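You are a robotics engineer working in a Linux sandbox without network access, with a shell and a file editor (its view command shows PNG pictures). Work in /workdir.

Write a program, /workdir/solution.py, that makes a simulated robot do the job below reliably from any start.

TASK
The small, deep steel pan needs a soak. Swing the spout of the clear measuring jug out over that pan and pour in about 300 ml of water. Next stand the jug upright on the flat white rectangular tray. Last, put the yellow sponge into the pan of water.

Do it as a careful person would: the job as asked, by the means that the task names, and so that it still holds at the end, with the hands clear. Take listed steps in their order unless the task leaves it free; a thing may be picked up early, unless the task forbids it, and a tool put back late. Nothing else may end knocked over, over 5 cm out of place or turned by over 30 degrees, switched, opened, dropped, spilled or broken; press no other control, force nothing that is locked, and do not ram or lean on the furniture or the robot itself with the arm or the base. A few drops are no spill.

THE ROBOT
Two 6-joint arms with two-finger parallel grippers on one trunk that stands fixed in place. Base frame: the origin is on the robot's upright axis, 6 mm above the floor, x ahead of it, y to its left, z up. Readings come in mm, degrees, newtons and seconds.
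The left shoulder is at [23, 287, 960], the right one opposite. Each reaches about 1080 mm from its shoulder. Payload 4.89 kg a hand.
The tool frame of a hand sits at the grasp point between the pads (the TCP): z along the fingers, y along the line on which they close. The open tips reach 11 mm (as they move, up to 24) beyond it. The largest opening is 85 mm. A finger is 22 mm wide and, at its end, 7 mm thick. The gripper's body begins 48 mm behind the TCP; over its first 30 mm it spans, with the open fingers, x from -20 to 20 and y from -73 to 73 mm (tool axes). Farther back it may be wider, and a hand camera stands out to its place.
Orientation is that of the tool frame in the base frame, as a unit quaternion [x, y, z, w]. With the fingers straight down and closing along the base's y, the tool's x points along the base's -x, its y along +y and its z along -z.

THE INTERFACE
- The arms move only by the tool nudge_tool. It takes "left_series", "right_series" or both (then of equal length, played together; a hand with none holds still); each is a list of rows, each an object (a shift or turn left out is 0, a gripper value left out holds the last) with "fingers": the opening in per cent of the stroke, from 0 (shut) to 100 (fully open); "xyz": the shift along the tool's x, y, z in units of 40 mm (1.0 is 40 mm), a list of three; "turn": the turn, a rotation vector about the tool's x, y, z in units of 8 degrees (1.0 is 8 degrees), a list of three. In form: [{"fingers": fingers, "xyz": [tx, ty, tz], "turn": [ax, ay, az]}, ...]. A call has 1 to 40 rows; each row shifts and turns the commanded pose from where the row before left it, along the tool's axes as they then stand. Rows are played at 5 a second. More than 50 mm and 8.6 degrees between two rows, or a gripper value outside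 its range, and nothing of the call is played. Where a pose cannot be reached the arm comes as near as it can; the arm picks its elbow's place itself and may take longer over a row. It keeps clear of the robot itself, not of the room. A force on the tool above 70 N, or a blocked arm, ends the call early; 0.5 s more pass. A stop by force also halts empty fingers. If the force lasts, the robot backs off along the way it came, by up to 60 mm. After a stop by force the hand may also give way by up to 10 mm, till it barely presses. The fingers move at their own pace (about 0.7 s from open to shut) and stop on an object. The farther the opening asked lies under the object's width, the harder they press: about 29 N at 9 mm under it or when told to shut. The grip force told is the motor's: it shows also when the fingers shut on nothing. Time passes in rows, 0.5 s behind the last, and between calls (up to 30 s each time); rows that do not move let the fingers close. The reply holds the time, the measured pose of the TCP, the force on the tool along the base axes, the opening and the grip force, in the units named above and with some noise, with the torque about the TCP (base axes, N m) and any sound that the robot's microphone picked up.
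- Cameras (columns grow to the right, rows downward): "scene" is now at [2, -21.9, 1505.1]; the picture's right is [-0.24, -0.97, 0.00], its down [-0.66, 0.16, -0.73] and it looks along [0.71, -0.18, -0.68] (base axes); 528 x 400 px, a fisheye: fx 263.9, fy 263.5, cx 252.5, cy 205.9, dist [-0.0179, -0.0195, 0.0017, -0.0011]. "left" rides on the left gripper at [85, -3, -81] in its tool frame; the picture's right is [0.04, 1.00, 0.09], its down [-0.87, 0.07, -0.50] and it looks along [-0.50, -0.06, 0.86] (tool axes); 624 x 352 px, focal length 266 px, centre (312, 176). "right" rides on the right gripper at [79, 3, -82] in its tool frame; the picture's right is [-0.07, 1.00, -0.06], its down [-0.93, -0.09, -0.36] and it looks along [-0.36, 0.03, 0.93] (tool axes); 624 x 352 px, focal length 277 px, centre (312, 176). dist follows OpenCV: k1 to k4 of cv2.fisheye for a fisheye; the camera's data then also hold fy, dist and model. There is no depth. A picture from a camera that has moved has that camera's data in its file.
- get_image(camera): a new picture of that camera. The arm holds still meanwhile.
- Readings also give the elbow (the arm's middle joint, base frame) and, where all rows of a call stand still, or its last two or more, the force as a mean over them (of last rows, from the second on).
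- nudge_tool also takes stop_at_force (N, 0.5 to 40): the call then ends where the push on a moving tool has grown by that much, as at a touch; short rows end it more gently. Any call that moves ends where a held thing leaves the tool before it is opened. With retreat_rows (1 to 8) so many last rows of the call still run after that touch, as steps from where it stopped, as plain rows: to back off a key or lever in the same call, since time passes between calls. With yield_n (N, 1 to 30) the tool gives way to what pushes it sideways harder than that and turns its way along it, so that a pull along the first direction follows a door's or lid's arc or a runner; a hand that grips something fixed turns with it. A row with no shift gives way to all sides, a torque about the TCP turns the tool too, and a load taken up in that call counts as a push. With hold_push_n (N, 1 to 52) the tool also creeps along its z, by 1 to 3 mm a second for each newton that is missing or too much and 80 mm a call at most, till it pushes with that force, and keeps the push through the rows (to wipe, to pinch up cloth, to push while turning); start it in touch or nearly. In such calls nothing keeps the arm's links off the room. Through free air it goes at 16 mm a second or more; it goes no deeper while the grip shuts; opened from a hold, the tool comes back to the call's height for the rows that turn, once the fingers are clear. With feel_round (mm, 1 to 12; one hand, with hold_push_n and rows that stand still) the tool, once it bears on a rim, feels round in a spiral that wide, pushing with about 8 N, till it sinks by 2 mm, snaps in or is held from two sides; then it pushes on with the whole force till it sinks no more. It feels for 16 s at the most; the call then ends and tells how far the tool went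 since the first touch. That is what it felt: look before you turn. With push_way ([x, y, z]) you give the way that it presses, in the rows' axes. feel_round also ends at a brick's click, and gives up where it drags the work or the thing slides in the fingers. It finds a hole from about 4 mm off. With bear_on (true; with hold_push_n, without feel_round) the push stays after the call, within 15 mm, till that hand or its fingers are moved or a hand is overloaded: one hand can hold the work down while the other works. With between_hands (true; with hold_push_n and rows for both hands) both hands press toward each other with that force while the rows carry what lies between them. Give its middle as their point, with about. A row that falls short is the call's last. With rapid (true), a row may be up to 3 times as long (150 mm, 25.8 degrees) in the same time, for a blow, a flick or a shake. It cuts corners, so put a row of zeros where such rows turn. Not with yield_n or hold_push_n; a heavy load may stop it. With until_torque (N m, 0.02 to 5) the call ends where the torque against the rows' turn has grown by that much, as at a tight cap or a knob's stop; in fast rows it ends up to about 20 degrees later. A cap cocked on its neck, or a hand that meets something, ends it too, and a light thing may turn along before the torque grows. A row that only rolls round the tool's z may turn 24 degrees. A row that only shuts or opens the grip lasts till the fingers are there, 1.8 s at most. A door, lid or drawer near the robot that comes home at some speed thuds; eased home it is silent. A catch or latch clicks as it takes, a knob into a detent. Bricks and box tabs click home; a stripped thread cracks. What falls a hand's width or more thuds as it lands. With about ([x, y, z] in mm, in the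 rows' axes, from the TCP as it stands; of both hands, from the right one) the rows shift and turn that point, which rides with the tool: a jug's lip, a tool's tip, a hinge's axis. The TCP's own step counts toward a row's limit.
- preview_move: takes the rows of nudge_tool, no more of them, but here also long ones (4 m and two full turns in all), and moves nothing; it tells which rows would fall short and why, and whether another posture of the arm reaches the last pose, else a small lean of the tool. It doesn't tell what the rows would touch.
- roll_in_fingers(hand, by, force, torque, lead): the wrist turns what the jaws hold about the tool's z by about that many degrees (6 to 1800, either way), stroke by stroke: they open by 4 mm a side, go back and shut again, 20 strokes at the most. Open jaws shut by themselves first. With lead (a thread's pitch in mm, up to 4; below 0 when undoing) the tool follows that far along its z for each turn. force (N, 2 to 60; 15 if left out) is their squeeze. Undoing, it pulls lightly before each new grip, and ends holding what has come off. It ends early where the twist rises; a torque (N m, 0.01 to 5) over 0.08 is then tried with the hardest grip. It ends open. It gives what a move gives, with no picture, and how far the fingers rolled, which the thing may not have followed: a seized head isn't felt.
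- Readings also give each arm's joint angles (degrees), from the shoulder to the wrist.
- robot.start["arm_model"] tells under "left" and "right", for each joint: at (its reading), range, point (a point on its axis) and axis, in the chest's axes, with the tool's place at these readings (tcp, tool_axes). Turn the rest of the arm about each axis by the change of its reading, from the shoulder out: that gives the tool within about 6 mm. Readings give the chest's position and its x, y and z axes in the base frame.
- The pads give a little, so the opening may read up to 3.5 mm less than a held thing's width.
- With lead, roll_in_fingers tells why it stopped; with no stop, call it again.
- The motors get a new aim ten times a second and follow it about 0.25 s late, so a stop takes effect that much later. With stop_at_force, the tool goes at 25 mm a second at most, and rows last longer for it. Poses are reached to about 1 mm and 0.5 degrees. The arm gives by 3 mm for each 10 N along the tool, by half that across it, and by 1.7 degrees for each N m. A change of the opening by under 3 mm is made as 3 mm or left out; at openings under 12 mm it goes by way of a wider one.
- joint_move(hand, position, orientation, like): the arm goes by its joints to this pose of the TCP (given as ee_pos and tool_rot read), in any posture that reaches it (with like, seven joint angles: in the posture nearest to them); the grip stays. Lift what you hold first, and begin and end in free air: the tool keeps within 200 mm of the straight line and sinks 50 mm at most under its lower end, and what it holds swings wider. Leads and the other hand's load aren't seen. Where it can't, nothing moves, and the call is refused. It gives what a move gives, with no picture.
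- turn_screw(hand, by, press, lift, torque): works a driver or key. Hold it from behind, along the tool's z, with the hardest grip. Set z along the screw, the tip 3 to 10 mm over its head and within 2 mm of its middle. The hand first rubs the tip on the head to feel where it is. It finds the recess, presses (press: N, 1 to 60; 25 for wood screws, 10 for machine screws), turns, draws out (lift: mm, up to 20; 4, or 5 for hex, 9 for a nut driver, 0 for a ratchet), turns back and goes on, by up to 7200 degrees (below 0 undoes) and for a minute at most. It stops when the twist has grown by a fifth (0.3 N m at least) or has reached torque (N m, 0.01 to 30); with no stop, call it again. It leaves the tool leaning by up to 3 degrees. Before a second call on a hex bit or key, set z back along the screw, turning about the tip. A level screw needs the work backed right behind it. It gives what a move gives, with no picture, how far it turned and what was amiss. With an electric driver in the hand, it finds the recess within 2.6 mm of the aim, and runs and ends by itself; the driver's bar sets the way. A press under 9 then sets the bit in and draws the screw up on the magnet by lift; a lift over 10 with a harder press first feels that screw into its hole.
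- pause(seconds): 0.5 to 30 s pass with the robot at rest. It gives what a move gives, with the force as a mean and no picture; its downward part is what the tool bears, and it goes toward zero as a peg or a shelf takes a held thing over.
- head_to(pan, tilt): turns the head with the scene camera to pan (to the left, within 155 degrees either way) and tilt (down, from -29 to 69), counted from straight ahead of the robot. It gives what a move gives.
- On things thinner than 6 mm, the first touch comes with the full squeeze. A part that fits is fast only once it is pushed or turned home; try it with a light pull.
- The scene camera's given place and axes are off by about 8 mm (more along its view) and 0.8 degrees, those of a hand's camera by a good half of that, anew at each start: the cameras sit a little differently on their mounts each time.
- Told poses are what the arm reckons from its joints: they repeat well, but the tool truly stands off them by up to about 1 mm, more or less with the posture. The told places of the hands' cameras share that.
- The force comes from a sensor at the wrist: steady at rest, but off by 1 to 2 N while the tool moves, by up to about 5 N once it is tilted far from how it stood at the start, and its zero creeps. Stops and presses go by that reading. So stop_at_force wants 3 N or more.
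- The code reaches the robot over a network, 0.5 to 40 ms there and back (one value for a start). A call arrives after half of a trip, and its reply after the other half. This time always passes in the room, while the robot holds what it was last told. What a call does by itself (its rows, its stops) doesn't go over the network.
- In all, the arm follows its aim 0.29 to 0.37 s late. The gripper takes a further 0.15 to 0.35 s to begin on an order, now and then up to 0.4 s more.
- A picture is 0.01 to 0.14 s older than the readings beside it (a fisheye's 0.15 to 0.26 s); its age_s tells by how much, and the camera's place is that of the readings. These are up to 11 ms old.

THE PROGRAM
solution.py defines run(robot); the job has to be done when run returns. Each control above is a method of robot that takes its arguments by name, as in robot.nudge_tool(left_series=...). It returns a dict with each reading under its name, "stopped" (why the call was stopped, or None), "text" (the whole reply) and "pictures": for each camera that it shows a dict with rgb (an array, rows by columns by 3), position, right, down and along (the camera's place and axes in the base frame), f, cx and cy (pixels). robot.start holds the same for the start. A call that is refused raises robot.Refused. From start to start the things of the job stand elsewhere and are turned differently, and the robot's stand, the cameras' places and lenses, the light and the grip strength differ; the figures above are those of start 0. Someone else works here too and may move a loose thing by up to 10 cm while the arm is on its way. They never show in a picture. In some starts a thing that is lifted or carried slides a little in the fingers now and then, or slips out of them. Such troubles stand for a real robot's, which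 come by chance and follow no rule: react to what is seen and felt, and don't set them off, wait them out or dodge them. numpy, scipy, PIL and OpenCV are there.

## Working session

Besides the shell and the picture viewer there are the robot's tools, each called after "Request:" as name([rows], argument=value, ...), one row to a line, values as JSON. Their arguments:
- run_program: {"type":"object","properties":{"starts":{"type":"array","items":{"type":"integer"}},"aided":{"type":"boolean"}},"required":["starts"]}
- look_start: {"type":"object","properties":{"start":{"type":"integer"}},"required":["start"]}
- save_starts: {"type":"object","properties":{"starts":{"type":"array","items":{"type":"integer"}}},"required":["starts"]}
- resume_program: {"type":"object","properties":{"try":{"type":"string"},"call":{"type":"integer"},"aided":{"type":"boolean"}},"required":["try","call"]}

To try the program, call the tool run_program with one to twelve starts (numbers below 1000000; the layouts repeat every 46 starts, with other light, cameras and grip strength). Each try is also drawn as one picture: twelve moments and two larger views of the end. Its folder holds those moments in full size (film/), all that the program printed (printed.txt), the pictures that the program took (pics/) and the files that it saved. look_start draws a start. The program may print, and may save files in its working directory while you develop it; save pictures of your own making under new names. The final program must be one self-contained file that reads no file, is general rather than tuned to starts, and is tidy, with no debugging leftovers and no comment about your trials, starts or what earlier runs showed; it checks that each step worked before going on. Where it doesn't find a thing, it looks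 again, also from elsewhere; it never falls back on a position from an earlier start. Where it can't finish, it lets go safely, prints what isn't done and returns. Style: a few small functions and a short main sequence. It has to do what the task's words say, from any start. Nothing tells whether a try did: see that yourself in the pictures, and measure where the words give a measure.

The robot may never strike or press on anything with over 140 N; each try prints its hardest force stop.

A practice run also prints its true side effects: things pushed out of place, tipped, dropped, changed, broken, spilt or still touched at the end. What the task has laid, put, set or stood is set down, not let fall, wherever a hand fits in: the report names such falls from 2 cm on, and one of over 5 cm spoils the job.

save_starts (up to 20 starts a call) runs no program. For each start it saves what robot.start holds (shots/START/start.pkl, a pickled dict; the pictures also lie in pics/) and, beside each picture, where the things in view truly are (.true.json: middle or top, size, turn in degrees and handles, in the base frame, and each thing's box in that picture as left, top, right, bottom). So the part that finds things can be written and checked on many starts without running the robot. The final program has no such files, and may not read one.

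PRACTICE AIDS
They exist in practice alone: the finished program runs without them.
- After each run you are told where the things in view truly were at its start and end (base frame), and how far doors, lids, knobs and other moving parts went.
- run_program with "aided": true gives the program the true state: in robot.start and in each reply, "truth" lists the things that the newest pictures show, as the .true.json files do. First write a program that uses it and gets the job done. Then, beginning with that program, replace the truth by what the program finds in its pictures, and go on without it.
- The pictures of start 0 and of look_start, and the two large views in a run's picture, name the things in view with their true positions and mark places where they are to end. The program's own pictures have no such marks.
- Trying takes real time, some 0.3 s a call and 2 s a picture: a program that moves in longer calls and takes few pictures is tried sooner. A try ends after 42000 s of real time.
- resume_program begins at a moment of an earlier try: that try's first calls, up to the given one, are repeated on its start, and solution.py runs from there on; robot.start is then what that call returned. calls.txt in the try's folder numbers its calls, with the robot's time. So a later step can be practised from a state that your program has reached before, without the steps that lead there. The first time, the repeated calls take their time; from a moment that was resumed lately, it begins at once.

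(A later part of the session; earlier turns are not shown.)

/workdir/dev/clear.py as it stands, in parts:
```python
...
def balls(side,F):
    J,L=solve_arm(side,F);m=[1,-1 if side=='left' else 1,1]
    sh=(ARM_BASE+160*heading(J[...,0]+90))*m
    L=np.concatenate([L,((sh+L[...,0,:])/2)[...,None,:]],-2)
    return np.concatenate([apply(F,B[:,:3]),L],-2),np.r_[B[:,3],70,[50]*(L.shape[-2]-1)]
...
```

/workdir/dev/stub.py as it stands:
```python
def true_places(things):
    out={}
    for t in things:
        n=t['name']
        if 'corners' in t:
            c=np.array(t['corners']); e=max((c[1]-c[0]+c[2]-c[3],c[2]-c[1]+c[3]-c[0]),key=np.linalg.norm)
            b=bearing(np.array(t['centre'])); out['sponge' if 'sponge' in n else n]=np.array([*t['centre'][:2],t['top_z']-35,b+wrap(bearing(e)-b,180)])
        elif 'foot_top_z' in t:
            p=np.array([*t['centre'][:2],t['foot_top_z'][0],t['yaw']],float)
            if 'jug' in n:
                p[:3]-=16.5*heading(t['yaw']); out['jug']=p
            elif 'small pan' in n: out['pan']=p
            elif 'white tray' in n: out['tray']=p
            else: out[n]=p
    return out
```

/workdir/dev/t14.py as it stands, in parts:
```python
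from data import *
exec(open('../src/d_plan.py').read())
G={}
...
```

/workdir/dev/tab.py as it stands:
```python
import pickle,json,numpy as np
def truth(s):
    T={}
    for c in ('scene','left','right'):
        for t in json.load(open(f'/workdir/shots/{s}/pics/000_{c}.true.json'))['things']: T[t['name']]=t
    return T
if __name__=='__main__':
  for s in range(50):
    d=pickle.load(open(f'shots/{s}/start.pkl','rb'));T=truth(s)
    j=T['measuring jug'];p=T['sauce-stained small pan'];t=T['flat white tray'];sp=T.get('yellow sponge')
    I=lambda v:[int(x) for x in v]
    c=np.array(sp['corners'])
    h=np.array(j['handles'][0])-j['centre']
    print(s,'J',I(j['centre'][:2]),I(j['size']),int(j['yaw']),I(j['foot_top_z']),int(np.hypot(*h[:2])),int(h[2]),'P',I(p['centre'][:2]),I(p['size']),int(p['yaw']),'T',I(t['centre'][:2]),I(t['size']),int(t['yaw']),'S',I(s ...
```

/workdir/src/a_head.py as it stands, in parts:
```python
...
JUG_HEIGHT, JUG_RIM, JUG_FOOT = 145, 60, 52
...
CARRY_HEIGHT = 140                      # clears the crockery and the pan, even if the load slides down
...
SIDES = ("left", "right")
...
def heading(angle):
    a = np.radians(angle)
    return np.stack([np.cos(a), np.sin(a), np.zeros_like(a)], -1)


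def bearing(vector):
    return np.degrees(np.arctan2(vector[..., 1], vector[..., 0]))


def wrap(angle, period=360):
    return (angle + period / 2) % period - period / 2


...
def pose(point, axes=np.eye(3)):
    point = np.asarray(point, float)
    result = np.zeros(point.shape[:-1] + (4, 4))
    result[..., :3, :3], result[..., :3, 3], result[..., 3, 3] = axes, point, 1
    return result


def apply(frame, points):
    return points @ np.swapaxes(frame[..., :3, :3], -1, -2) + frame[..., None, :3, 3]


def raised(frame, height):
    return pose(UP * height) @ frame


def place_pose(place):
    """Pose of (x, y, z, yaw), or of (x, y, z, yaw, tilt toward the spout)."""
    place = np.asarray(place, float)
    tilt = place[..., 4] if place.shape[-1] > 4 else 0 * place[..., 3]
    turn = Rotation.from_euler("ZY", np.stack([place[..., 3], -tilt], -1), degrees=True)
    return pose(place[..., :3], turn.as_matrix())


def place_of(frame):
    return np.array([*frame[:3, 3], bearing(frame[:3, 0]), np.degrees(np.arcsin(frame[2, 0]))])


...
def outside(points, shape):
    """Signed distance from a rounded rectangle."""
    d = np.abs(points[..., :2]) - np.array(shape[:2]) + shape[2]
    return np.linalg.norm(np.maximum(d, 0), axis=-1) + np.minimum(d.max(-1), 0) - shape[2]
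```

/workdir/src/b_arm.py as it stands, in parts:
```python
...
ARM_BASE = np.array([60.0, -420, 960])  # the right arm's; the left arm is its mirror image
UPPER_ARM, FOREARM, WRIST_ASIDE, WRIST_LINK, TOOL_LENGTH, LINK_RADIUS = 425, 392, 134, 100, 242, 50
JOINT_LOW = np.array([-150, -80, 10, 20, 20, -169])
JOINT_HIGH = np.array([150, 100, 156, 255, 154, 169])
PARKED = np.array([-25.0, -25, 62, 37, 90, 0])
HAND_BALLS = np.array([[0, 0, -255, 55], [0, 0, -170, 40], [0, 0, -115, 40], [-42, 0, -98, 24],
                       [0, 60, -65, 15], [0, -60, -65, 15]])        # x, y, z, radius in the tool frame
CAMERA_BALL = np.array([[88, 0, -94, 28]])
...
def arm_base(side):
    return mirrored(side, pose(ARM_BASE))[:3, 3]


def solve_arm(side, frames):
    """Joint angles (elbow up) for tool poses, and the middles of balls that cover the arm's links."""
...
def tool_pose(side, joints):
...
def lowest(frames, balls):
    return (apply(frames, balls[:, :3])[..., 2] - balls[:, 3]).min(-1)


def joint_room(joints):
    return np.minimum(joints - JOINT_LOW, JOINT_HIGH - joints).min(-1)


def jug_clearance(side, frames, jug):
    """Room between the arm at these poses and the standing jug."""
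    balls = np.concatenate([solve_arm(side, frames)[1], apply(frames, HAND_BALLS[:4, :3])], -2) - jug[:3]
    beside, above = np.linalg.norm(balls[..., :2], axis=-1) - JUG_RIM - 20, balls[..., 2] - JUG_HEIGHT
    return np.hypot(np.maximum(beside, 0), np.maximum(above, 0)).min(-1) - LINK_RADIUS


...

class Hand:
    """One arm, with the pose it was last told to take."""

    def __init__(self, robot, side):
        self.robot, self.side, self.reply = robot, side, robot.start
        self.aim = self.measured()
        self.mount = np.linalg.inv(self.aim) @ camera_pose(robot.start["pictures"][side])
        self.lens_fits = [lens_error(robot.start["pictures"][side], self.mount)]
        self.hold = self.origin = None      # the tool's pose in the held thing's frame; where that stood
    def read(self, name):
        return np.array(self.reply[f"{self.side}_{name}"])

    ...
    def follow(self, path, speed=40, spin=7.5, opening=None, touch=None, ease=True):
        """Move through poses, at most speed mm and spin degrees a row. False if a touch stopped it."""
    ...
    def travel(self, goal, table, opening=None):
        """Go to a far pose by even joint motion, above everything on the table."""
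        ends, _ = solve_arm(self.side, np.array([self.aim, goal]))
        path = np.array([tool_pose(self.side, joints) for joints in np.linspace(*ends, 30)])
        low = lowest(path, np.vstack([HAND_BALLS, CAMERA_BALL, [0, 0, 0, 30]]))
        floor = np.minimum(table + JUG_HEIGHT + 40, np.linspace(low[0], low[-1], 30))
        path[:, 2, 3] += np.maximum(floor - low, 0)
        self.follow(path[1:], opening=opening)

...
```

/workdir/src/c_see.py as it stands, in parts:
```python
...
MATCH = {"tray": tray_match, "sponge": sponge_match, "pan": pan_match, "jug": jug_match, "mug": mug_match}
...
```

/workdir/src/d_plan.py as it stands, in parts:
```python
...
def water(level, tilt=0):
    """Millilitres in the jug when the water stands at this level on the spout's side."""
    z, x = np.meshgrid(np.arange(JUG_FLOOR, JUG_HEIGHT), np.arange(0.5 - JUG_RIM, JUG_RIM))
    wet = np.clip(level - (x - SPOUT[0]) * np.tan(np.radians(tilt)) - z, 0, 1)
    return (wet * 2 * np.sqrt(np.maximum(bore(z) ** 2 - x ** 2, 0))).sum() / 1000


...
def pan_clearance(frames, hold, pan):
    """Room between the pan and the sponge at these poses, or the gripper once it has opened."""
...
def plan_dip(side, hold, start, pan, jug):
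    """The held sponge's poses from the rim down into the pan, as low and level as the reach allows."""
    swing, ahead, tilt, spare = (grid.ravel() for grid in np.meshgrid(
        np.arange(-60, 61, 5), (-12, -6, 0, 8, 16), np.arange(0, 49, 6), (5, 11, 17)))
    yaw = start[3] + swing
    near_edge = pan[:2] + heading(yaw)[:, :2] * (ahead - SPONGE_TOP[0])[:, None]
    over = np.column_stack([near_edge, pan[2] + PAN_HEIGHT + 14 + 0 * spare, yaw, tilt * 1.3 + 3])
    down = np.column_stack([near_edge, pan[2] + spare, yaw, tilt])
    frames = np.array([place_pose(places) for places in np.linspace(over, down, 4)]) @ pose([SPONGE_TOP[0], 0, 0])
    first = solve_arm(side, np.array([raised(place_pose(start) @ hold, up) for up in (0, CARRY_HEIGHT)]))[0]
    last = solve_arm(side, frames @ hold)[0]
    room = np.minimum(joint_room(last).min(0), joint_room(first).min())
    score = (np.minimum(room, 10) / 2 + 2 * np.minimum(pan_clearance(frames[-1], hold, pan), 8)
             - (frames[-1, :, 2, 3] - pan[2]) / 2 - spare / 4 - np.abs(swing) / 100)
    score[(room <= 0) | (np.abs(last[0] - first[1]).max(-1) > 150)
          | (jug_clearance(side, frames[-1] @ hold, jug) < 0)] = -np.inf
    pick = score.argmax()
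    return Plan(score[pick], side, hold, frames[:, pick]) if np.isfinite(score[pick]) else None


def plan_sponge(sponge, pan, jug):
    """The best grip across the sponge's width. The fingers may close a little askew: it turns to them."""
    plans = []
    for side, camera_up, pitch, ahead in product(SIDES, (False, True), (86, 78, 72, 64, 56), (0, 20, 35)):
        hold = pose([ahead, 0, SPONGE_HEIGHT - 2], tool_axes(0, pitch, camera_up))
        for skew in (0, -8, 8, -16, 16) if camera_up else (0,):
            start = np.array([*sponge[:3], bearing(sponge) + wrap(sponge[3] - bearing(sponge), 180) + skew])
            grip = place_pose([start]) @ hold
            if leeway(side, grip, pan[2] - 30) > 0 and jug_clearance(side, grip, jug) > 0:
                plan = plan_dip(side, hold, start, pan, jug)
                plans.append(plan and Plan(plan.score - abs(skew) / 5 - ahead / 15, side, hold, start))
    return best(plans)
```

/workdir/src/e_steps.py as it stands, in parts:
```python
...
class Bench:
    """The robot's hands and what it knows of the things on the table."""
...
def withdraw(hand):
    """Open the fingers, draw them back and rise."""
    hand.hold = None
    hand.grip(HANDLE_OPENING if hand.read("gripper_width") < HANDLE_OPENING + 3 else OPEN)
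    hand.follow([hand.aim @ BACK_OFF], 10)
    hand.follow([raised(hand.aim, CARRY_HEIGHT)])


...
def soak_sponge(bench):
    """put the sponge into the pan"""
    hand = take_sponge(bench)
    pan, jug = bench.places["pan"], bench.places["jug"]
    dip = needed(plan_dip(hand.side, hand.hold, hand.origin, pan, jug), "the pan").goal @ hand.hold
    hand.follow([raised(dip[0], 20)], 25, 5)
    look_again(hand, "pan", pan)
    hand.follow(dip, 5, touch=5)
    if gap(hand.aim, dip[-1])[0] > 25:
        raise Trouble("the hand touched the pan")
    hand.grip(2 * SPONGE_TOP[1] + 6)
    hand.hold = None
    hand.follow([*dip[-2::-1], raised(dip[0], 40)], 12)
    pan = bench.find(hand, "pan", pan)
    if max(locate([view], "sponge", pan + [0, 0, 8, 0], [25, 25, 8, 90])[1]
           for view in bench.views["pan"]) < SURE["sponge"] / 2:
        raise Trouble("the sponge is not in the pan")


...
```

View /workdir/runs/008_start21/film.png

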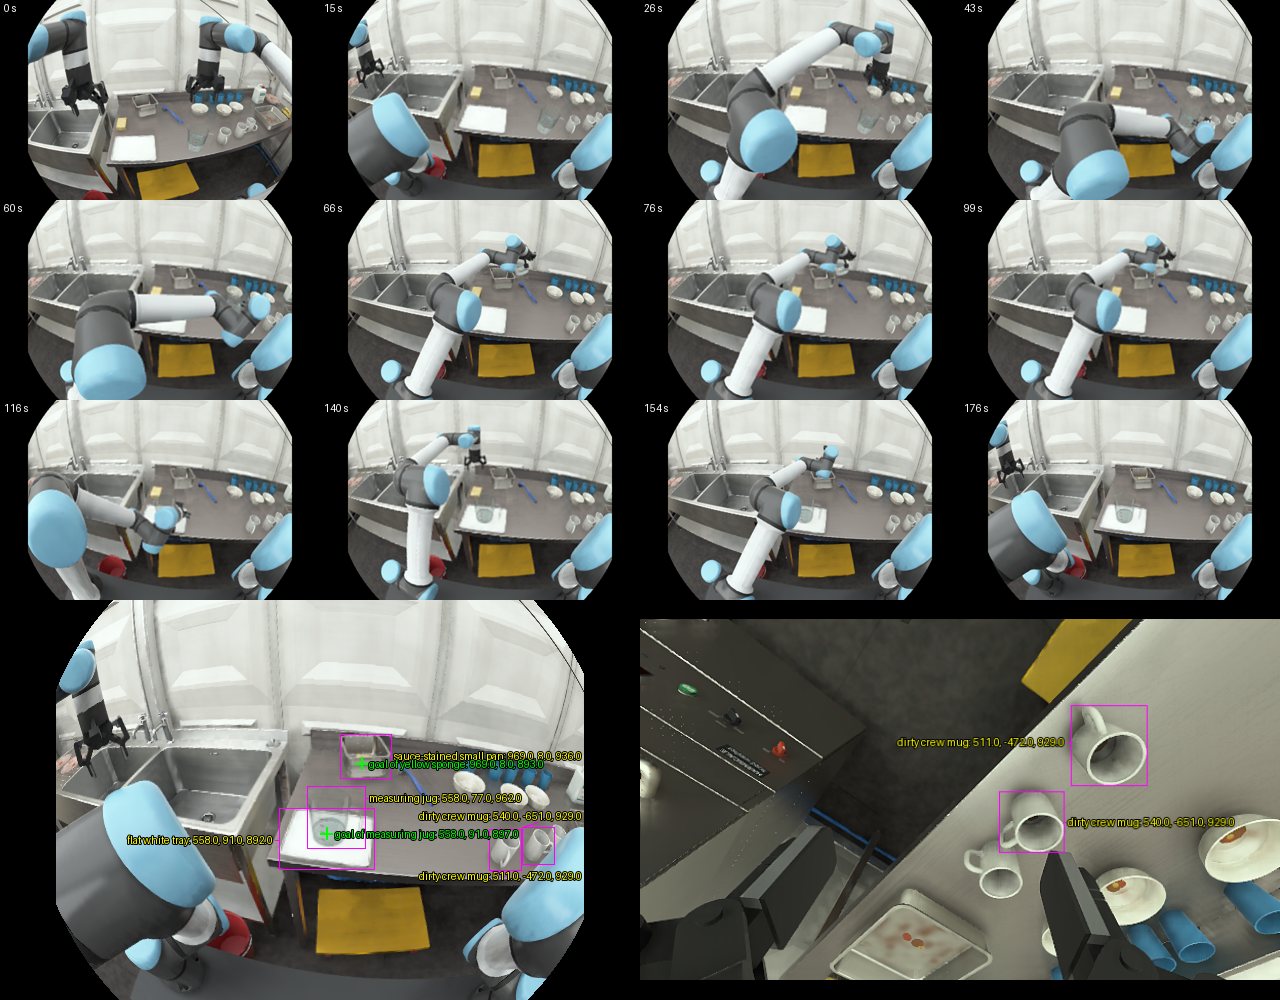

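```bash
cd /workdir && python3 - <<'E'
s=open('src/b_arm.py').read()
s=s.replace("PARKED = np.array([-25.0, -25, 62, 37, 90, 0])","PARKED = np.array([-15.0, -34, 68, 34, 90, 0])")
a=s.index('def jug_clearance');b=s.index('class Hand')
s=s[:a]+'''def within_reach(side, frame):
    """The pose, drawn level toward the arm's base as far as it takes to reach it."""
    nearer = pose(np.arange(0, 150, 3)[:, None] * heading(bearing(arm_base(side) - frame[:3, 3]))) @ frame
    return nearer[np.argmax(solve_arm(side, nearer)[0][:, 2] > JOINT_LOW[2])]


def jug_clearance(side, frames, jug):
    """Room between the arm at these poses and the standing jug."""
    balls = np.concatenate([solve_arm(side, frames)[1], apply(frames, HAND_BALLS[:4, :3])], -2)
    balls = apply(np.linalg.inv(place_pose(jug[:4])), balls)
    beside = outside(balls - [16, 0, 0], (86, JUG_RIM, JUG_RIM))
    return np.hypot(np.maximum(beside, 0), np.maximum(balls[..., 2] - JUG_HEIGHT - 5, 0)).min(-1) - LINK_RADIUS


PARKED_UPPER_ARM = np.linspace(ARM_BASE + WRIST_ASIDE * heading(PARKED[0] + 90),
                               solve_arm("right", tool_pose("right", PARKED))[1][0], 6)


def leeway(side, path, table):
    """Degrees left to the nearest joint limit along a path; below 0 if the path can't be used."""
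    joints, links = solve_arm(side, path)
    other_arm = PARKED_UPPER_ARM * [1, 1 if side == "left" else -1, 1]
    if (min(links[..., 2].min() - LINK_RADIUS, lowest(path, HAND_BALLS).min()) < table + 92
            or lowest(path, CAMERA_BALL).min() < table + 42
            or np.linalg.norm(links[:, -3:, None] - other_arm, axis=-1).min() < 2 * LINK_RADIUS + 15
            or np.abs(np.diff(joints, axis=0)).max(initial=0) > 60):
        return -99
    return joint_room(joints).min()


'''+s[b:]
s=s.replace("self.follow(path[1:], opening=opening)","self.follow([within_reach(self.side, frame) for frame in path[1:]], opening=opening)")
s=s.replace("np.array([self.aim, goal]))\n        path","np.array([self.aim, within_reach(self.side, goal)]))\n        path")
open('src/b_arm.py','w').write(s)
s=open('src/d_plan.py').read()
s=s.replace('''    score = (np.minimum(room, 10) / 2 + 2 * np.minimum(pan_clearance(frames[-1], hold, pan), 8)
''','''    past_jug = jug_clearance(side, frames @ hold, jug).min(0)
    score = (np.minimum(room, 10) / 2 + 2 * np.minimum(pan_clearance(frames[-1], hold, pan), 8)
             + np.minimum(past_jug, 15) / 2
''').replace('''    score[(room <= 0) | (np.abs(last[0] - first[1]).max(-1) > 150)
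          | (jug_clearance(side, frames[-1] @ hold, jug) < 0)] = -np.inf''','''    score[(room <= 0) | (past_jug < 0) | (np.abs(last[0] - first[1]).max(-1) > 150)] = -np.inf''')
s=s.replace("jug_clearance(side, grip, jug) > 0","jug_clearance(side, grip, jug) > 5")
open('src/d_plan.py','w').write(s)
s=open('src/e_steps.py').read()
s=s.replace("    hand.follow([raised(dip[0], 20)], 25, 5)\n","    over = within_reach(hand.side, raised(dip[0], 20))\n    hand.follow([over], 25, 5)\n")
s=s.replace("raised(dip[0], 40)]","over]")
s=s.replace("    hand.follow([raised(hand.aim, CARRY_HEIGHT)])","    hand.follow([within_reach(hand.side, raised(hand.aim, CARRY_HEIGHT))])")
open('src/e_steps.py','w').write(s)
E
cd dev; sed -i 's/^PP=.*/PP=()/; s/ARM_BASE+160/ARM_BASE+137/' clear.py; python3 fake.py | paste - - | tr -s ' \t\n' ' '; echo; python3 clear.py
```

```text
0 Done. 143 47 4.9 1 Done. 143 47 2.8 2 Done. 203 65 4.3 3 Done. 137 47 5.6 4 Done. 142 47 3.6 5 Done. 145 47 2.8 6 Done. 137 47 2.3 7 Done. 149 48 3.9 8 Done. 134 47 2.7 9 Done. 148 47 6.9 10 Done. 149 48 3.7 11 Done. 192 64 4.6 12 Done. 145 47 2.3 13 Done. 144 48 6.2 14 Done. 151 48 4.1 15 Done. 184 64 4.4 16 Done. 147 48 7.8 17 Done. 142 47 4.3 18 Done. 144 47 7.1 19 Done. 141 47 6.8 20 Done. 200 65 4.8 21 Done. 143 47 4.6 22 Done. 143 47 4.2 23 Done. 146 48 3.7 24 Done. 151 48 3.3 25 Done. 145 48 4.6 26 Done. 134 47 3.1 27 Done. 204 65 3.7 28 Done. 142 47 4.6 29 Done. 140 47 2.2 30 Done. 147 48 2.6 31 Done. 200 65 3.6 32 Done. 144 48 5.0 33 Done. 198 65 3.5 34 Done. 189 64 5.8 35 Done. 152 48 3.7 36 Done. 144 47 3.2 37 Done. 141 47 4.8 38 Done. 145 47 6.1 39 Done. 136 47 2.4 40 Done. 136 47 2.9 41 Done. 147 47 2.2 42 Done. 201 65 4.4 43 Done. 151 48 2.3 44 Done. 148 48 7.2 45 Done. 144 47 2.8 
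0 arm:112@1 head:159@2 joint:0@35 jug:25@38 wall:79@42 links:76@42 top:-1726@47 jump:-14@6
1 arm:120@1 head:158@2 joint:0@41 jug:28@37 wall:35@42 links:108@42 top:-1739@47 jump:-10@6
2 arm:89@1 head:157@2 joint:1@62 jug:3@60 wall:43@60 links:86@60 top:-1730@65 jump:-14@52
3 arm:68@1 head:168@1 joint:8@5 jug:46@37 wall:60@43 links:151@24 top:-1723@47 jump:-15@6
4 arm:79@9 head:168@47 joint:0@44 jug:26@38 wall:33@42 links:96@42 top:-1735@47 jump:-11@9
5 arm:125@1 head:168@47 joint:0@41 jug:46@37 wall:30@42 links:104@42 top:-1727@3 jump:-10@28
6 arm:199@30 head:168@30 joint:14@30 jug:67@37 wall:64@45 links:150@25 top:-1721@3 jump:-10@8
7 arm:119@29 head:159@2 joint:1@45 jug:48@44 wall:33@44 links:95@44 top:-1736@48 jump:-10@29
8 arm:113@1 head:158@2 joint:6@33 jug:46@38 wall:61@43 links:103@24 top:-1734@3 jump:-15@34
9 arm:116@27 head:168@1 joint:2@42 jug:28@38 wall:67@42 links:63@42 top:-1727@47 jump:-11@6
10 arm:35@1 head:157@2 joint:2@45 jug:28@38 wall:33@44 links:101@25 top:-1736@48 jump:-10@29
11 arm:97@44 head:159@2 joint:2@58 jug:47@54 wall:17@59 links:123@60 top:-1723@64 jump:-13@24
12 arm:102@1 head:158@2 joint:1@42 jug:24@12 wall:17@42 links:100@25 top:-1729@47 jump:-11@34
13 arm:158@1 head:168@1 joint:8@34 jug:51@13 wall:63@43 links:148@25 top:-1730@32 jump:-14@35
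14 arm:136@1 head:168@9 joint:3@45 jug:17@44 wall:78@44 links:80@44 top:-1740@48 jump:-12@29
15 arm:49@1 head:157@1 joint:7@50 jug:51@56 wall:-7@23 links:132@59 top:-1729@9 jump:-12@51
16 arm:89@1 head:155@1 joint:1@36 jug:9@44 wall:51@43 links:93@43 top:-1723@48 jump:-12@29
17 arm:51@1 head:161@1 joint:1@41 jug:27@38 wall:33@42 links:96@14 top:-1741@3 jump:-12@9
18 arm:52@1 head:157@1 joint:0@44 jug:19@37 wall:43@43 links:91@43 top:-1736@47 jump:-11@28
19 arm:162@27 head:158@1 joint:11@10 jug:31@38 wall:34@42 links:133@12 top:-1724@47 jump:-10@6
20 arm:72@1 head:156@2 joint:1@62 jug:27@55 wall:17@61 links:94@30 top:-1729@9 jump:-13@52
21 arm:29@9 head:161@1 joint:10@41 jug:19@42 wall:78@43 links:94@43 top:-1731@47 jump:-11@9
22 arm:42@1 head:161@1 joint:8@46 jug:19@43 wall:78@42 links:96@24 top:-1737@47 jump:-10@28
23 arm:180@1 head:156@1 joint:3@36 jug:11@38 wall:53@43 links:97@25 top:-1728@32 jump:-11@6
24 arm:120@1 head:168@48 joint:0@41 jug:35@43 wall:67@44 links:99@44 top:-1729@48 jump:-9@28
25 arm:120@1 head:160@1 joint:2@36 jug:13@38 wall:53@43 links:126@42 top:-1725@48 jump:-11@29
26 arm:88@1 head:168@1 joint:6@41 jug:67@37 wall:67@42 links:131@24 top:-1730@47 jump:-12@34
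27 arm:91@8 head:157@2 joint:2@62 jug:28@55 wall:47@60 links:75@60 top:-1735@9 jump:-12@6
28 arm:51@1 head:168@47 joint:5@44 jug:29@37 wall:48@43 links:93@43 top:-1729@47 jump:-11@9
29 arm:102@1 head:168@1 joint:0@41 jug:27@38 wall:23@42 links:95@24 top:-1731@47 jump:-14@6
30 arm:161@1 head:157@1 joint:0@42 jug:29@43 wall:30@43 links:81@43 top:-1736@3 jump:-11@29
31 arm:97@1 head:157@2 joint:5@62 jug:24@13 wall:41@61 links:110@31 top:-1730@65 jump:-9@25
32 arm:94@1 head:156@1 joint:2@42 jug:27@38 wall:23@44 links:96@26 top:-1724@48 jump:-11@29
33 arm:64@1 head:157@1 joint:0@59 jug:21@60 wall:78@60 links:88@60 top:-1735@65 jump:-12@6
34 arm:89@1 head:168@64 joint:7@58 jug:28@54 wall:18@59 links:94@30 top:-1734@64 jump:-12@6
35 arm:75@8 head:158@1 joint:1@43 jug:14@43 wall:76@43 links:85@43 top:-1729@48 jump:-10@29
36 arm:78@1 head:157@2 joint:2@44 jug:28@38 wall:51@43 links:86@43 top:-1728@47 jump:-11@28
37 arm:84@1 head:162@1 joint:9@45 jug:13@38 wall:51@42 links:127@44 top:-1733@31 jump:-13@6
38 arm:184@1 head:160@1 joint:2@35 jug:8@42 wall:61@43 links:89@43 top:-1730@47 jump:-12@6
39 arm:93@8 head:168@1 joint:8@41 jug:48@37 wall:65@43 links:117@43 top:-1728@47 jump:-10@28
40 arm:67@1 head:160@2 joint:14@30 jug:50@39 wall:60@45 links:98@12 top:-1727@3 jump:-10@4
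41 arm:95@1 head:168@47 joint:1@42 jug:58@42 wall:62@42 links:82@42 top:-1736@47 jump:-10@6
42 arm:91@8 head:164@2 joint:3@59 jug:16@60 wall:82@60 links:83@60 top:-1726@65 jump:-11@46
43 arm:51@28 head:168@48 joint:0@45 jug:32@39 wall:17@43 links:98@25 top:-1728@3 jump:-11@29
44 arm:78@1 head:159@1 joint:5@45 jug:35@39 wall:47@43 links:82@43 top:-1733@9 jump:-12@6
45 arm:120@1 head:160@2 joint:0@35 jug:10@42 wall:59@42 links:92@42 top:-1734@47 jump:-9@9
```

```bash
cd /workdir && cat > dev/spy.py <<'E'


import pickle,sys,time
np.set_printoptions(suppress=True,precision=1,linewidth=200)
LOG=[];PER={'jug':360,'pan':180,'tray':180,'sponge':180}
class Spy:
    def __init__(s,robot):
        s.r=robot; s.start=robot.start; s.Refused=robot.Refused; s.T=true_places(robot.start.get('truth',[])); s.raw={}; s.n=0; s.last=robot.start
    def __getattr__(s,name):
        def call(**kw):
            x=getattr(s.r,name)(**kw); s.n+=1
            if 'clock' in x: s.last=x
            extra=[l for l in x['text'].split('\n') if not l.startswith(('left_','right_','chest','head','clock','left joints','right joints','taken','stops so'))]
            extra=[l for l in extra if 'hardest' not in l and 'as much as was asked' not in l]
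            if extra: print('  NOTE',s.n,extra)
            held=any(h.hold is not None or h.read('gripper_width')<50 for h in B[0].hands.values()) if B else 0
            for k,v in true_places(x.get('truth',[])).items():
                if k in s.T and np.linalg.norm(v[:2]-s.T[k][:2])>3 and 'dirty' not in k and 'cup' not in k and not(held and k in('jug','sponge')): print('  MOVED',s.n,s.last['clock'],k,s.T[k].round(),v.round())
                s.T[k]=v
            s.raw.update({t['name']:t for t in x.get('truth',[])})
            if name=='get_image':
                f=sys._getframe(2);tag=f.f_code.co_name+':'+f.f_locals.get('name','')
                LOG.append((tag,dict(x,n=s.n,T=dict(s.T),raw=dict(s.raw),width={c:s.last[c+'_gripper_width'] for c in SIDES},tool={c:pose(s.last[c+'_ee_pos'],Rotation.from_quat(s.last[c+'_tool_rot']).as_matrix()) for c in SIDES})))
            return x
        return call
B=[];_init=Bench.__init__
def init(s,r): _init(s,r);B.append(s)
Bench.__init__=init
_locate=locate
def locate(views,name,*a):
    p,s=_locate(views,name,*a);R=B[0].robot;who=sys._getframe(1).f_code.co_name
    if name!='mug':
        e=p[:4]-R.T.get(name,0);e[3]=wrap(e[3],PER[name])
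        print('  L',R.n,who,name,len(views),e,p[4:],round(s,2),[round(float(MATCH[name](v,p[None],1)[0]),2) for v in views] if len(views)>1 else '')
    return p,s
def traced(name,owner=None):
    f=getattr(owner,name) if owner else globals()[name]
    def g(*a,**k):
        r=f(*a,**k);R=B[0].robot
        print('  T',R.n,R.last['clock'],name,(r.side,round(r.score,1),r.hold[:3,3],r.hold[:3,2]*10,'up' if r.hold[2,0]>0 else 'dn',r.goal if r.goal.ndim==1 else place_of(r.goal[-1])) if isinstance(r,Plan) else r if name!='grip' else (r,float(a[0].read('finger_force')),round(a[0].aim[2,3]-B[0].table)));return r
    setattr(owner,name,g) if owner else globals().__setitem__(name,g)
traced('needed');traced('weigh',Hand);traced('grip',Hand)
_stand=stand_jug
def stand_jug(b):
    "stand"
    a=b.places.get('jug');_stand(b);print('  AMOUNT by level',round(water(a[4])-water(b.places['jug'][4])),'by weight',round(300-b.owed),'from',round(water(a[4])))
_run=run
def run(robot):
    R=Spy(robot)
    try: _run(R)
    finally: pickle.dump(LOG,open('log.pkl','wb'));print('clock',R.last['clock'],'cpu',round(time.process_time()))
E
cat > build.sh <<'E'
#!/bin/sh
cd /workdir
cat src/a_head.py src/b_arm.py src/c_see.py src/d_plan.py src/e_steps.py > solution.py
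[ "$1" = spy ] && cat dev/stub.py dev/spy.py >> solution.py
python3 -m py_compile solution.py && rm -rf __pycache__; wc -l solution.py
E
sh build.sh spy
```

```text
1037 solution.py
```

Request:
run_program(starts=[0,13,42], aided=true)

```text
start 0: the program ran to its end; ended at 212 s after 91 calls; force stops 0; side effects: none; picture: runs/009_start0/film.png
truly, at the start (base frame, mm): measuring jug middle [642.0, -290.0, 947.0], turned 65.0 degrees; sauce-stained small pan middle [1012.0, -32.0, 924.0], turned -57.0 degrees; flat white tray middle [598.0, -14.0, 880.0], turned 178.0 degrees; yellow sponge middle [839.0, 99.0, 892.0]
truly, at the end (base frame, mm): measuring jug middle [598.0, -4.0, 951.0], turned 108.0 degrees; sauce-stained small pan middle [1011.0, -32.0, 924.0], turned -56.0 degrees; flat white tray middle [598.0, -14.0, 880.0], turned 178.0 degrees; yellow sponge middle [1022.0, -32.0, 896.0]
  L 27 has_moved pan 1 [-6.5 -3.7  6.   0.8] [] 0.64 
  L 27 has_moved pan 1 [-6.8 -3.5  6.   0.7] [] 0.64 
  T 27 61.9 needed ('right', np.float64(13.0), array([96. , 10.2, 95.9]), array([ 0. , -7.9, -6.2]), 'dn', array([ 939.5,  107.6, 1035.9,  110. ,   25. ]))
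  T 36 76.9 weigh 591.8096600729173
  L 37 has_moved pan 1 [-12.2  -9.1   6.   -2. ] [] 0.44 
  L 37 has_moved pan 1 [-12.3  -9.3   6.   -2.3] [] 0.44 
  T 49 102.5 weigh 315.9898031330818
  L 50 has_moved tray 1 [-15.8  -1.6   6.    0.3] [] 0.66 
  L 50 has_moved tray 1 [-16.   -1.5   6.    0.2] [] 0.66 
  T 50 102.5 needed ('right', np.float64(13.6), array([96. , 10.2, 95.9]), array([ 0. , -7.9, -6.2]), 'dn', array([ 599.1,  -15.3, 1017.5,  105. ,    0. ]))
  L 52 has_moved tray 1 [-17.   -3.2   6.   -0. ] [] 0.19 
  L 52 has_moved tray 1 [-17.1  -3.1   6.    0. ] [] 0.19 
  T 56 120.8 grip (28.4, 0.0, 103)
  L 60 find jug 1 [-0.   1.5  1.8 -0.4] [17.3] 0.55 
  L 62 find jug 2 [ 0.1  1.4  1.8 -0.3] [31.] 0.46 [0.37, 0.54]
  L 62 stand_jug tray 2 [ 1.4 -1.3  3.5  0.7] [] 0.66 [0.61, 0.7]
  AMOUNT by level 293 by weight 276 from 492
  L 65 survey tray 1 [-11.1 -10.8   1.8   1. ] [] 0.73 
  L 65 survey sponge 1 [-4.1 -8.6  1.8  0.3] [] 0.87 
  L 65 survey pan 1 [ 2.6 -7.3  1.8 -1.1] [] 0.58 
  L 65 survey jug 1 [ 1.4 -8.7 -2.2 -4.9] [30.4] 0.15 
  L 67 find pan 1 [-0.2  0.2  1.2  0.7] [] 0.87 
  L 69 find pan 2 [-0.1 -0.   1.6  0.5] [] 0.87 [0.87, 0.87]
  L 71 find sponge 1 [-0.9  0.3  2.2 -0. ] [] 0.92 
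  L 73 find sponge 2 [-0.7  0.2  2.1 -0. ] [] 0.92 [0.93, 0.92]
  T 73 157.2 needed ('right', np.float64(-7.0), array([20.,  0., 33.]), array([ 4.4,  0. , -9. ]), 'up', array([838.3,  99.2, 876.1,  -3.3]))
  L 75 has_moved sponge 1 [0.1 1.  2.1 0.6] [] 0.95 
  L 75 has_moved sponge 1 [-0.   1.   2.1  0.6] [] 0.95 
  L 77 has_moved sponge 1 [ 3.1  0.6  2.1 -0.1] [] 0.47 
  L 77 has_moved sponge 1 [10.   0.1  2.1  0.3] [] 0.52 
  T 79 176.4 grip (43.2, 7.9, 33)
  T 81 181.3 needed ('right', np.float64(-5.7), array([20.,  0., 33.]), array([ 4.4,  0. , -9. ]), 'up', array([1017.2,  -32.3,  897.5,   -3.3,   18. ]))
  L 83 has_moved pan 1 [-1.5  1.2  1.6  0.8] [] 0.31 
  L 83 has_moved pan 1 [ 27.4 -41.5   1.6 -34.2] [] 0.27 
  T 85 193.4 grip (74.4, 0.1, 73)
  L 88 find pan 1 [ 0.2 -0.3  1.9 -0.4] [] 0.84 
  L 90 find pan 2 [ 0.1 -0.3  2.1 -0.3] [] 0.85 [0.85, 0.84]
  L 90 <genexpr> sponge 1 [ 1.4  2.5 -1.8  1.5] [] 0.65 
  L 90 <genexpr> sponge 1 [ 7.2  2.7 -1.9  0.4] [] 0.68 
Done.
clock 212.3 cpu 38

start 13: the program ran to its end; ended at 208 s after 92 calls; force stops 0; side effects: none; picture: runs/009_start13/film.png
truly, at the start (base frame, mm): measuring jug middle [320.0, -576.0, 959.0], turned -164.0 degrees; sauce-stained small pan middle [842.0, -569.0, 937.0], turned -43.0 degrees; flat white tray middle [552.0, -448.0, 893.0], turned 63.0 degrees; yellow sponge middle [771.0, -385.0, 904.0]
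truly, at the end (base frame, mm): measuring jug middle [568.0, -446.0, 963.0], turned 50.0 degrees; sauce-stained small pan middle [842.0, -569.0, 937.0], turned -43.0 degrees; flat white tray middle [552.0, -448.0, 893.0], turned 63.0 degrees; yellow sponge middle [843.0, -568.0, 908.0]
1)
  L 27 has_moved pan 1 [ 41.1 -25.4  -7.    1.4] [] 0.63 
  L 27 has_moved pan 1 [ 41.8 -25.9  -7.    1.9] [] 0.63 
  T 27 60.2 needed ('right', np.float64(13.9), array([96. ,  9. , 93.7]), array([ 0. , -6.9, -7.2]), 'up', array([ 904. , -420.1, 1048. ,   60. ,   25. ]))
  T 37 80.8 weigh 690.4752297626709
  L 38 has_moved pan 1 [ 41.3 -23.   -7.    0.9] [] 0.08 
  L 38 has_moved pan 1 [106.1  71.9  -7.   16.3] [] 0.18 
  T 50 106.2 weigh 392.1266417542479
  L 51 has_moved tray 1 [10.6 -0.7 -7.  -1.2] [] 0.54 
  L 51 has_moved tray 1 [10.8 -0.6 -7.  -1.3] [] 0.54 
  T 51 106.2 needed ('right', np.float64(22.8), array([96. ,  9. , 93.7]), array([ 0. , -6.9, -7.2]), 'up', array([ 553.7, -449.2, 1028.6,   45. ,    0. ]))
  L 53 has_moved tray 1 [ 8.8 -5.  -7.  -1.4] [] 0.77 
  L 53 has_moved tray 1 [ 9.1 -5.2 -7.  -1.4] [] 0.77 
  T 57 122.0 grip (28.3, 0.0, 109)
  L 61 find jug 1 [ 2.1  1.7  0.9 -0.2] [28.1] 0.4 
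  L 63 find jug 2 [2.5 1.5 0.9 0.5] [29.6] 0.35 [0.31, 0.4]
  L 63 stand_jug tray 2 [ 2.2 -1.2  1.6 -0.7] [] 0.62 [0.6, 0.63]
  AMOUNT by level 307 by weight 298 from 494
  L 66 survey tray 1 [-3.4  4.2  0.9 -1. ] [] 0.76 
  L 66 survey sponge 1 [ 4.7 -1.6  0.9  0.7] [] 0.86 
  L 66 survey pan 1 [ 10.3 -13.6   0.9   0.1] [] 0.63 
  L 66 survey jug 1 [  5.6  -4.8  -3.1 126.6] [30.] 0.32 
  L 68 find pan 1 [ 0.9  0.3  1.4 -0.6] [] 0.64 
  L 70 find pan 2 [ 1.   0.2  1.2 -0.7] [] 0.67 [0.7, 0.64]
  L 72 find sponge 1 [ 0.3 -0.3  0.7  0.1] [] 0.89 
  L 74 find sponge 2 [-0.1 -0.   1.8  0.7] [] 0.87 [0.87, 0.88]
  T 74 158.1 needed ('right', np.float64(24.4), array([ 0.,  0., 33.]), array([  0.7,   0. , -10. ]), 'dn', array([ 770.9, -385. ,  888.8,  -40.3]))
  L 76 has_moved sponge 1 [ 0.6 -0.2  1.8 -0.1] [] 0.86 
  L 76 has_moved sponge 1 [ 0.5 -0.1  1.8 -0.1] [] 0.86 
  L 78 has_moved sponge 1 [-1.4  1.2  1.8 -0.1] [] 0.81 
  L 78 has_moved sponge 1 [-1.4  1.2  1.8  0.1] [] 0.81 
  T 80 177.1 grip (41.6, 8.8, 34)
  T 82 181.7 needed ('right', np.float64(24.4), array([ 0.,  0., 33.]), array([  0.7,   0. , -10. ]), 'dn', array([ 843. , -568.8,  893.2,  -10.3,    0. ]))
  L 84 has_moved pan 1 [ 0.3  0.4  1.2 -0.6] [] 0.41 
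  L 84 has_moved pan 1 [ 0.4  0.3  1.2 -0.6] [] 0.41 
  T 86 193.4 grip (73.8, 0.1, 48)
  L 89 find pan 1 [ 1.3 -0.3  1.  -0.2] [] 0.7 
  L 91 find pan 2 [ 1.2 -0.1  1.2 -0.2] [] 0.68 [0.67, 0.7]
  L 91 <genexpr> sponge 1 [ 3.5 -0.7 -2.8 -0.4] [] 0.83 
  L 91 <genexpr> sponge 1 [ 2.6 -0.3 -2.4 -0.3] [] 0.84 
Done.
clock 207.5 cpu 38

start 42: the program ran to its end; ended at 337 s after 133 calls; force stops 0; side effects: spilled 20 ml or g; something was spilt; picture: runs/009_start42/film.png
truly, at the start (base frame, mm): measuring jug middle [555.0, -206.0, 958.0], turned 82.0 degrees; sauce-stained small pan middle [1009.0, 44.0, 936.0], turned 65.0 degrees; flat white tray middle [599.0, 72.0, 892.0], turned -89.0 degrees; yellow sponge middle [824.0, 139.0, 904.0]
truly, at the end (base frame, mm): measuring jug middle [593.0, 57.0, 962.0], turned -125.0 degrees; sauce-stained small pan middle [1010.0, 44.0, 936.0], turned 65.0 degrees; flat white tray middle [599.0, 72.0, 892.0], turned -89.0 degrees; yellow sponge middle [1025.0, 49.0, 908.0]
)
  L 69 has_moved pan 1 [19.6 -4.1 -6.   0.3] [] 0.59 
  L 69 has_moved pan 1 [19.6 -3.2 -6.   0.4] [] 0.59 
  T 69 188.2 needed ('left', np.float64(15.8), array([ 96. , -10.2,  95.9]), array([ 0. ,  7.9, -6.2]), 'dn', array([ 935.1,  -99.3, 1049.7,  250. ,   25. ]))
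  T 78 202.5 weigh 643.9056344746535
  L 79 has_moved pan 1 [14.1  2.  -6.   5.3] [] 0.47 
  L 79 has_moved pan 1 [10.2  3.5 -6.   7. ] [] 0.48 
  T 91 228.2 weigh 388.050638572083
  L 92 has_moved tray 1 [ 1.4 -2.  -6.   0.2] [] 0.79 
  L 92 has_moved tray 1 [ 1.1 -2.  -6.   0.2] [] 0.79 
  T 92 228.2 needed ('left', np.float64(15.7), array([ 96. , -10.2,  95.9]), array([ 0. ,  7.9, -6.2]), 'dn', array([ 598.1,   70.1, 1032.7,  240. ,    0. ]))
  L 94 has_moved tray 1 [ 0.1 -1.8 -6.   0.2] [] 0.64 
  L 94 has_moved tray 1 [ 0.6 -1.8 -6.   0. ] [] 0.64 
  T 98 246.0 grip (27.5, 0.1, 106)
  L 102 find jug 1 [-2.2 -2.8  3.6  0.7] [15.7] 0.41 
  L 104 find jug 2 [-0.2 -4.4  1.8 -1. ] [28.2] 0.41 [0.42, 0.4]
  L 104 stand_jug tray 2 [-0.8 -2.8  6.7  0. ] [] 0.53 [0.47, 0.58]
  AMOUNT by level 318 by weight 256 from 495
  L 107 survey tray 1 [-5.7 -1.4  3.6 -0.3] [] 0.76 
  L 107 survey sponge 1 [-2.8  1.6  3.6 -1.2] [] 0.81 
  L 107 survey pan 1 [-0.2 -4.1  3.6 -0.5] [] 0.62 
  L 107 survey jug 1 [14.7 -1.  -0.4 16.4] [30.] 0.23 
  L 109 find pan 1 [-1.  -1.9  3.4 -0.2] [] 0.79 
  L 111 find pan 2 [-0.7 -1.8  3.3 -0. ] [] 0.78 [0.78, 0.79]
  L 113 find sponge 1 [-1.3 -1.1  5.3 -0.1] [] 0.92 
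  L 115 find sponge 2 [-1.9 -0.8  5.1 -0.3] [] 0.91 [0.9, 0.92]
  T 115 282.1 needed ('left', np.float64(-11.8), array([20.,  0., 33.]), array([  0.7,   0. , -10. ]), 'up', array([822.1, 138.2, 891.1,   4.5]))
  L 117 has_moved sponge 1 [2.  0.4 5.1 0.1] [] 0.91 
  L 117 has_moved sponge 1 [2.  0.4 5.1 0.2] [] 0.91 
  L 119 has_moved sponge 1 [ 3.7 -0.1  5.1 -0.6] [] 0.79 
  L 119 has_moved sponge 1 [ 3.7 -0.2  5.1 -0.6] [] 0.79 
  T 121 301.6 grip (43.2, 8.1, 35)
  T 123 306.4 needed ('left', np.float64(-8.9), array([20.,  0., 33.]), array([  0.7,   0. , -10. ]), 'up', array([1013.8,   42.6,  938.3,    4.5,   36. ]))
  L 125 has_moved pan 1 [-3.   0.2  3.3  0.9] [] 0.29 
  L 125 has_moved pan 1 [-3.   0.2  3.3  0.9] [] 0.29 
  T 127 318.1 grip (74.0, 0.1, 87)
  L 130 find pan 1 [-1.8 -1.7  3.1 -0.1] [] 0.75 
  L 132 find pan 2 [-1.7 -1.9  3.2 -0.2] [] 0.74 [0.73, 0.74]
  L 132 <genexpr> sponge 1 [ 3.3 -3.2 -0.8 -0.1] [] 0.74 
  L 132 <genexpr> sponge 1 [ 4.4 -5.  -0.8  1.8] [] 0.71 
Done.
clock 336.5 cpu 55
```

```bash
cd /workdir && head -70 runs/009_start42/printed.txt; ls runs/009_start42/film
```

```text
  L 4 survey tray 1 [ 3.3 -1.4 -6.   0.6] [] 0.73 
  L 4 survey sponge 1 [10.8  3.5 -6.  -1.5] [] 0.84 
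  L 4 survey pan 1 [21.1 -3.1 -6.   0.4] [] 0.61 
  L 4 survey jug 1 [12.3 -3.6 -6.  -0.3] [63.7] 0.31 
  L 6 find pan 1 [-0.4 -1.7  3.1 -0.1] [] 0.78 
  L 8 find pan 2 [-0.8 -1.7  3.6 -0.1] [] 0.79 [0.8, 0.78]
  L 10 find tray 1 [-0.6 -2.7  7.5  0.1] [] 0.73 
  L 12 find tray 2 [-0.9 -1.9  6.7 -0.1] [] 0.75 [0.78, 0.72]
  L 14 find jug 1 [-0.8 -1.2  2.9 -0.3] [66.9] 0.49 
  L 16 find jug 2 [-0.4 -1.3  3.5  0.1] [66.4] 0.47 [0.45, 0.48]
  T 16 32.1 needed ('right', np.float64(14.7), array([96. , 10.2, 95.9]), array([ 0. , -7.9, -6.2]), 'dn', array([ 552.3, -223.6, 1029.5,  180. ,    0. ]))
  L 19 has_moved jug 1 [-3.3  3.8  3.5  0.9] [66.4] 0.19 
  L 19 has_moved jug 1 [-3.2  3.7  3.5  0.9] [66.4] 0.19 
  L 21 has_moved jug 1 [-0.3  2.   3.5 -4.7] [66.4] 0.21 
  L 21 has_moved jug 1 [-1.9  4.3  3.5 37.8] [66.4] 0.2 
  L 21 take_jug jug 4 [ 1.1 -0.7  0.5  0.2] [65.7] 0.3 [0.21, 0.17, 0.39, 0.43]
  T 25 63.0 grip (10.5, 26.9, 93)
  T 31 85.2 grip (27.5, 0.1, 99)
  L 35 find jug 1 [-1.6  0.3 -0.4  1.1] [67.2] 0.52 
  L 37 find jug 2 [-1.9  0.2  0.1  0.8] [66.4] 0.49 [0.46, 0.52]
  T 37 96.8 needed ('right', np.float64(15.7), array([96. ,  9. , 93.7]), array([ 0. , -6.9, -7.2]), 'up', array([ 550.6, -217.5, 1026.1,  240. ,    0. ]))
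  L 39 has_moved jug 1 [-0.8  1.4  0.1 -2.4] [66.4] 0.43 
  L 39 has_moved jug 1 [-0.8  1.4  0.1 -1.9] [66.4] 0.43 
  L 41 has_moved jug 1 [-0.7  0.9  0.1  1.4] [66.4] 0.37 
  L 41 has_moved jug 1 [-0.7  0.9  0.1  1.4] [66.4] 0.37 
  L 41 take_jug jug 4 [-1.9  0.9 -1.6  0.9] [68.3] 0.44 [0.38, 0.41, 0.45, 0.51]
  T 45 122.7 grip (10.5, 26.5, 88)
  T 51 142.1 grip (27.5, 0.1, 95)
  L 55 find jug 1 [-1.3 -2.1 -0.4 -0. ] [67.] 0.53 
  L 57 find jug 2 [-1.8 -2.2 -0.2  0.4] [67.2] 0.47 [0.42, 0.53]
  L 60 has_moved jug 1 [ 5.2 -2.3 -0.2 -0.1] [67.2] 0.12 
  L 60 has_moved jug 1 [  67.9 -102.3   -0.2   -4.7] [67.2] 0.11 
  L 62 has_moved jug 1 [ 2.8 -3.6 -0.2  1.2] [67.2] 0.21 
  L 62 has_moved jug 1 [ 2.8 -3.6 -0.2  1.2] [67.2] 0.21 
  L 62 take_jug jug 4 [-1.6 -2.   2.6  0.3] [65.9] 0.31 [0.21, 0.12, 0.4, 0.51]
  T 66 183.5 grip (10.5, 26.4, 95)
  L 69 has_moved pan 1 [19.6 -4.1 -6.   0.3] [] 0.59 
  L 69 has_moved pan 1 [19.6 -3.2 -6.   0.4] [] 0.59 
  T 69 188.2 needed ('left', np.float64(15.8), array([ 96. , -10.2,  95.9]), array([ 0. ,  7.9, -6.2]), 'dn', array([ 935.1,  -99.3, 1049.7,  250. ,   25. ]))
  T 78 202.5 weigh 643.9056344746535
  L 79 has_moved pan 1 [14.1  2.  -6.   5.3] [] 0.47 
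  L 79 has_moved pan 1 [10.2  3.5 -6.   7. ] [] 0.48 
  T 91 228.2 weigh 388.050638572083
  L 92 has_moved tray 1 [ 1.4 -2.  -6.   0.2] [] 0.79 
  L 92 has_moved tray 1 [ 1.1 -2.  -6.   0.2] [] 0.79 
  T 92 228.2 needed ('left', np.float64(15.7), array([ 96. , -10.2,  95.9]), array([ 0. ,  7.9, -6.2]), 'dn', array([ 598.1,   70.1, 1032.7,  240. ,    0. ]))
  L 94 has_moved tray 1 [ 0.1 -1.8 -6.   0.2] [] 0.64 
  L 94 has_moved tray 1 [ 0.6 -1.8 -6.   0. ] [] 0.64 
  T 98 246.0 grip (27.5, 0.1, 106)
  L 102 find jug 1 [-2.2 -2.8  3.6  0.7] [15.7] 0.41 
  L 104 find jug 2 [-0.2 -4.4  1.8 -1. ] [28.2] 0.41 [0.42, 0.4]
  L 104 stand_jug tray 2 [-0.8 -2.8  6.7  0. ] [] 0.53 [0.47, 0.58]
  AMOUNT by level 318 by weight 256 from 495
  L 107 survey tray 1 [-5.7 -1.4  3.6 -0.3] [] 0.76 
  L 107 survey sponge 1 [-2.8  1.6  3.6 -1.2] [] 0.81 
  L 107 survey pan 1 [-0.2 -4.1  3.6 -0.5] [] 0.62 
  L 107 survey jug 1 [14.7 -1.  -0.4 16.4] [30.] 0.23 
  L 109 find pan 1 [-1.  -1.9  3.4 -0.2] [] 0.79 
  L 111 find pan 2 [-0.7 -1.8  3.3 -0. ] [] 0.78 [0.78, 0.79]
  L 113 find sponge 1 [-1.3 -1.1  5.3 -0.1] [] 0.92 
  L 115 find sponge 2 [-1.9 -0.8  5.1 -0.3] [] 0.91 [0.9, 0.92]
  T 115 282.1 needed ('left', np.float64(-11.8), array([20.,  0., 33.]), array([  0.7,   0. , -10. ]), 'up', array([822.1, 138.2, 891.1,   4.5]))
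  L 117 has_moved sponge 1 [2.  0.4 5.1 0.1] [] 0.91 
  L 117 has_moved sponge 1 [2.  0.4 5.1 0.2] [] 0.91 
  L 119 has_moved sponge 1 [ 3.7 -0.1  5.1 -0.6] [] 0.79 
  L 119 has_moved sponge 1 [ 3.7 -0.2  5.1 -0.6] [] 0.79 
  T 121 301.6 grip (43.2, 8.1, 35)
  T 123 306.4 needed ('left', np.float64(-8.9), array([20.,  0., 33.]), array([  0.7,   0. , -10. ]), 'up', array([1013.8,   42.6,  938.3,    4.5,   36. ]))
  L 125 has_moved pan 1 [-3.   0.2  3.3  0.9] [] 0.29 
  L 125 has_moved pan 1 [-3.   0.2  3.3  0.9] [] 0.29 
00_0s.png
01_17s.png
02_53s.png
03_73s.png
04_97s.png
05_127s.png
06_159s.png
07_198s.png
08_225s.png
09_246s.png
10_295s.png
11_337s.png
```

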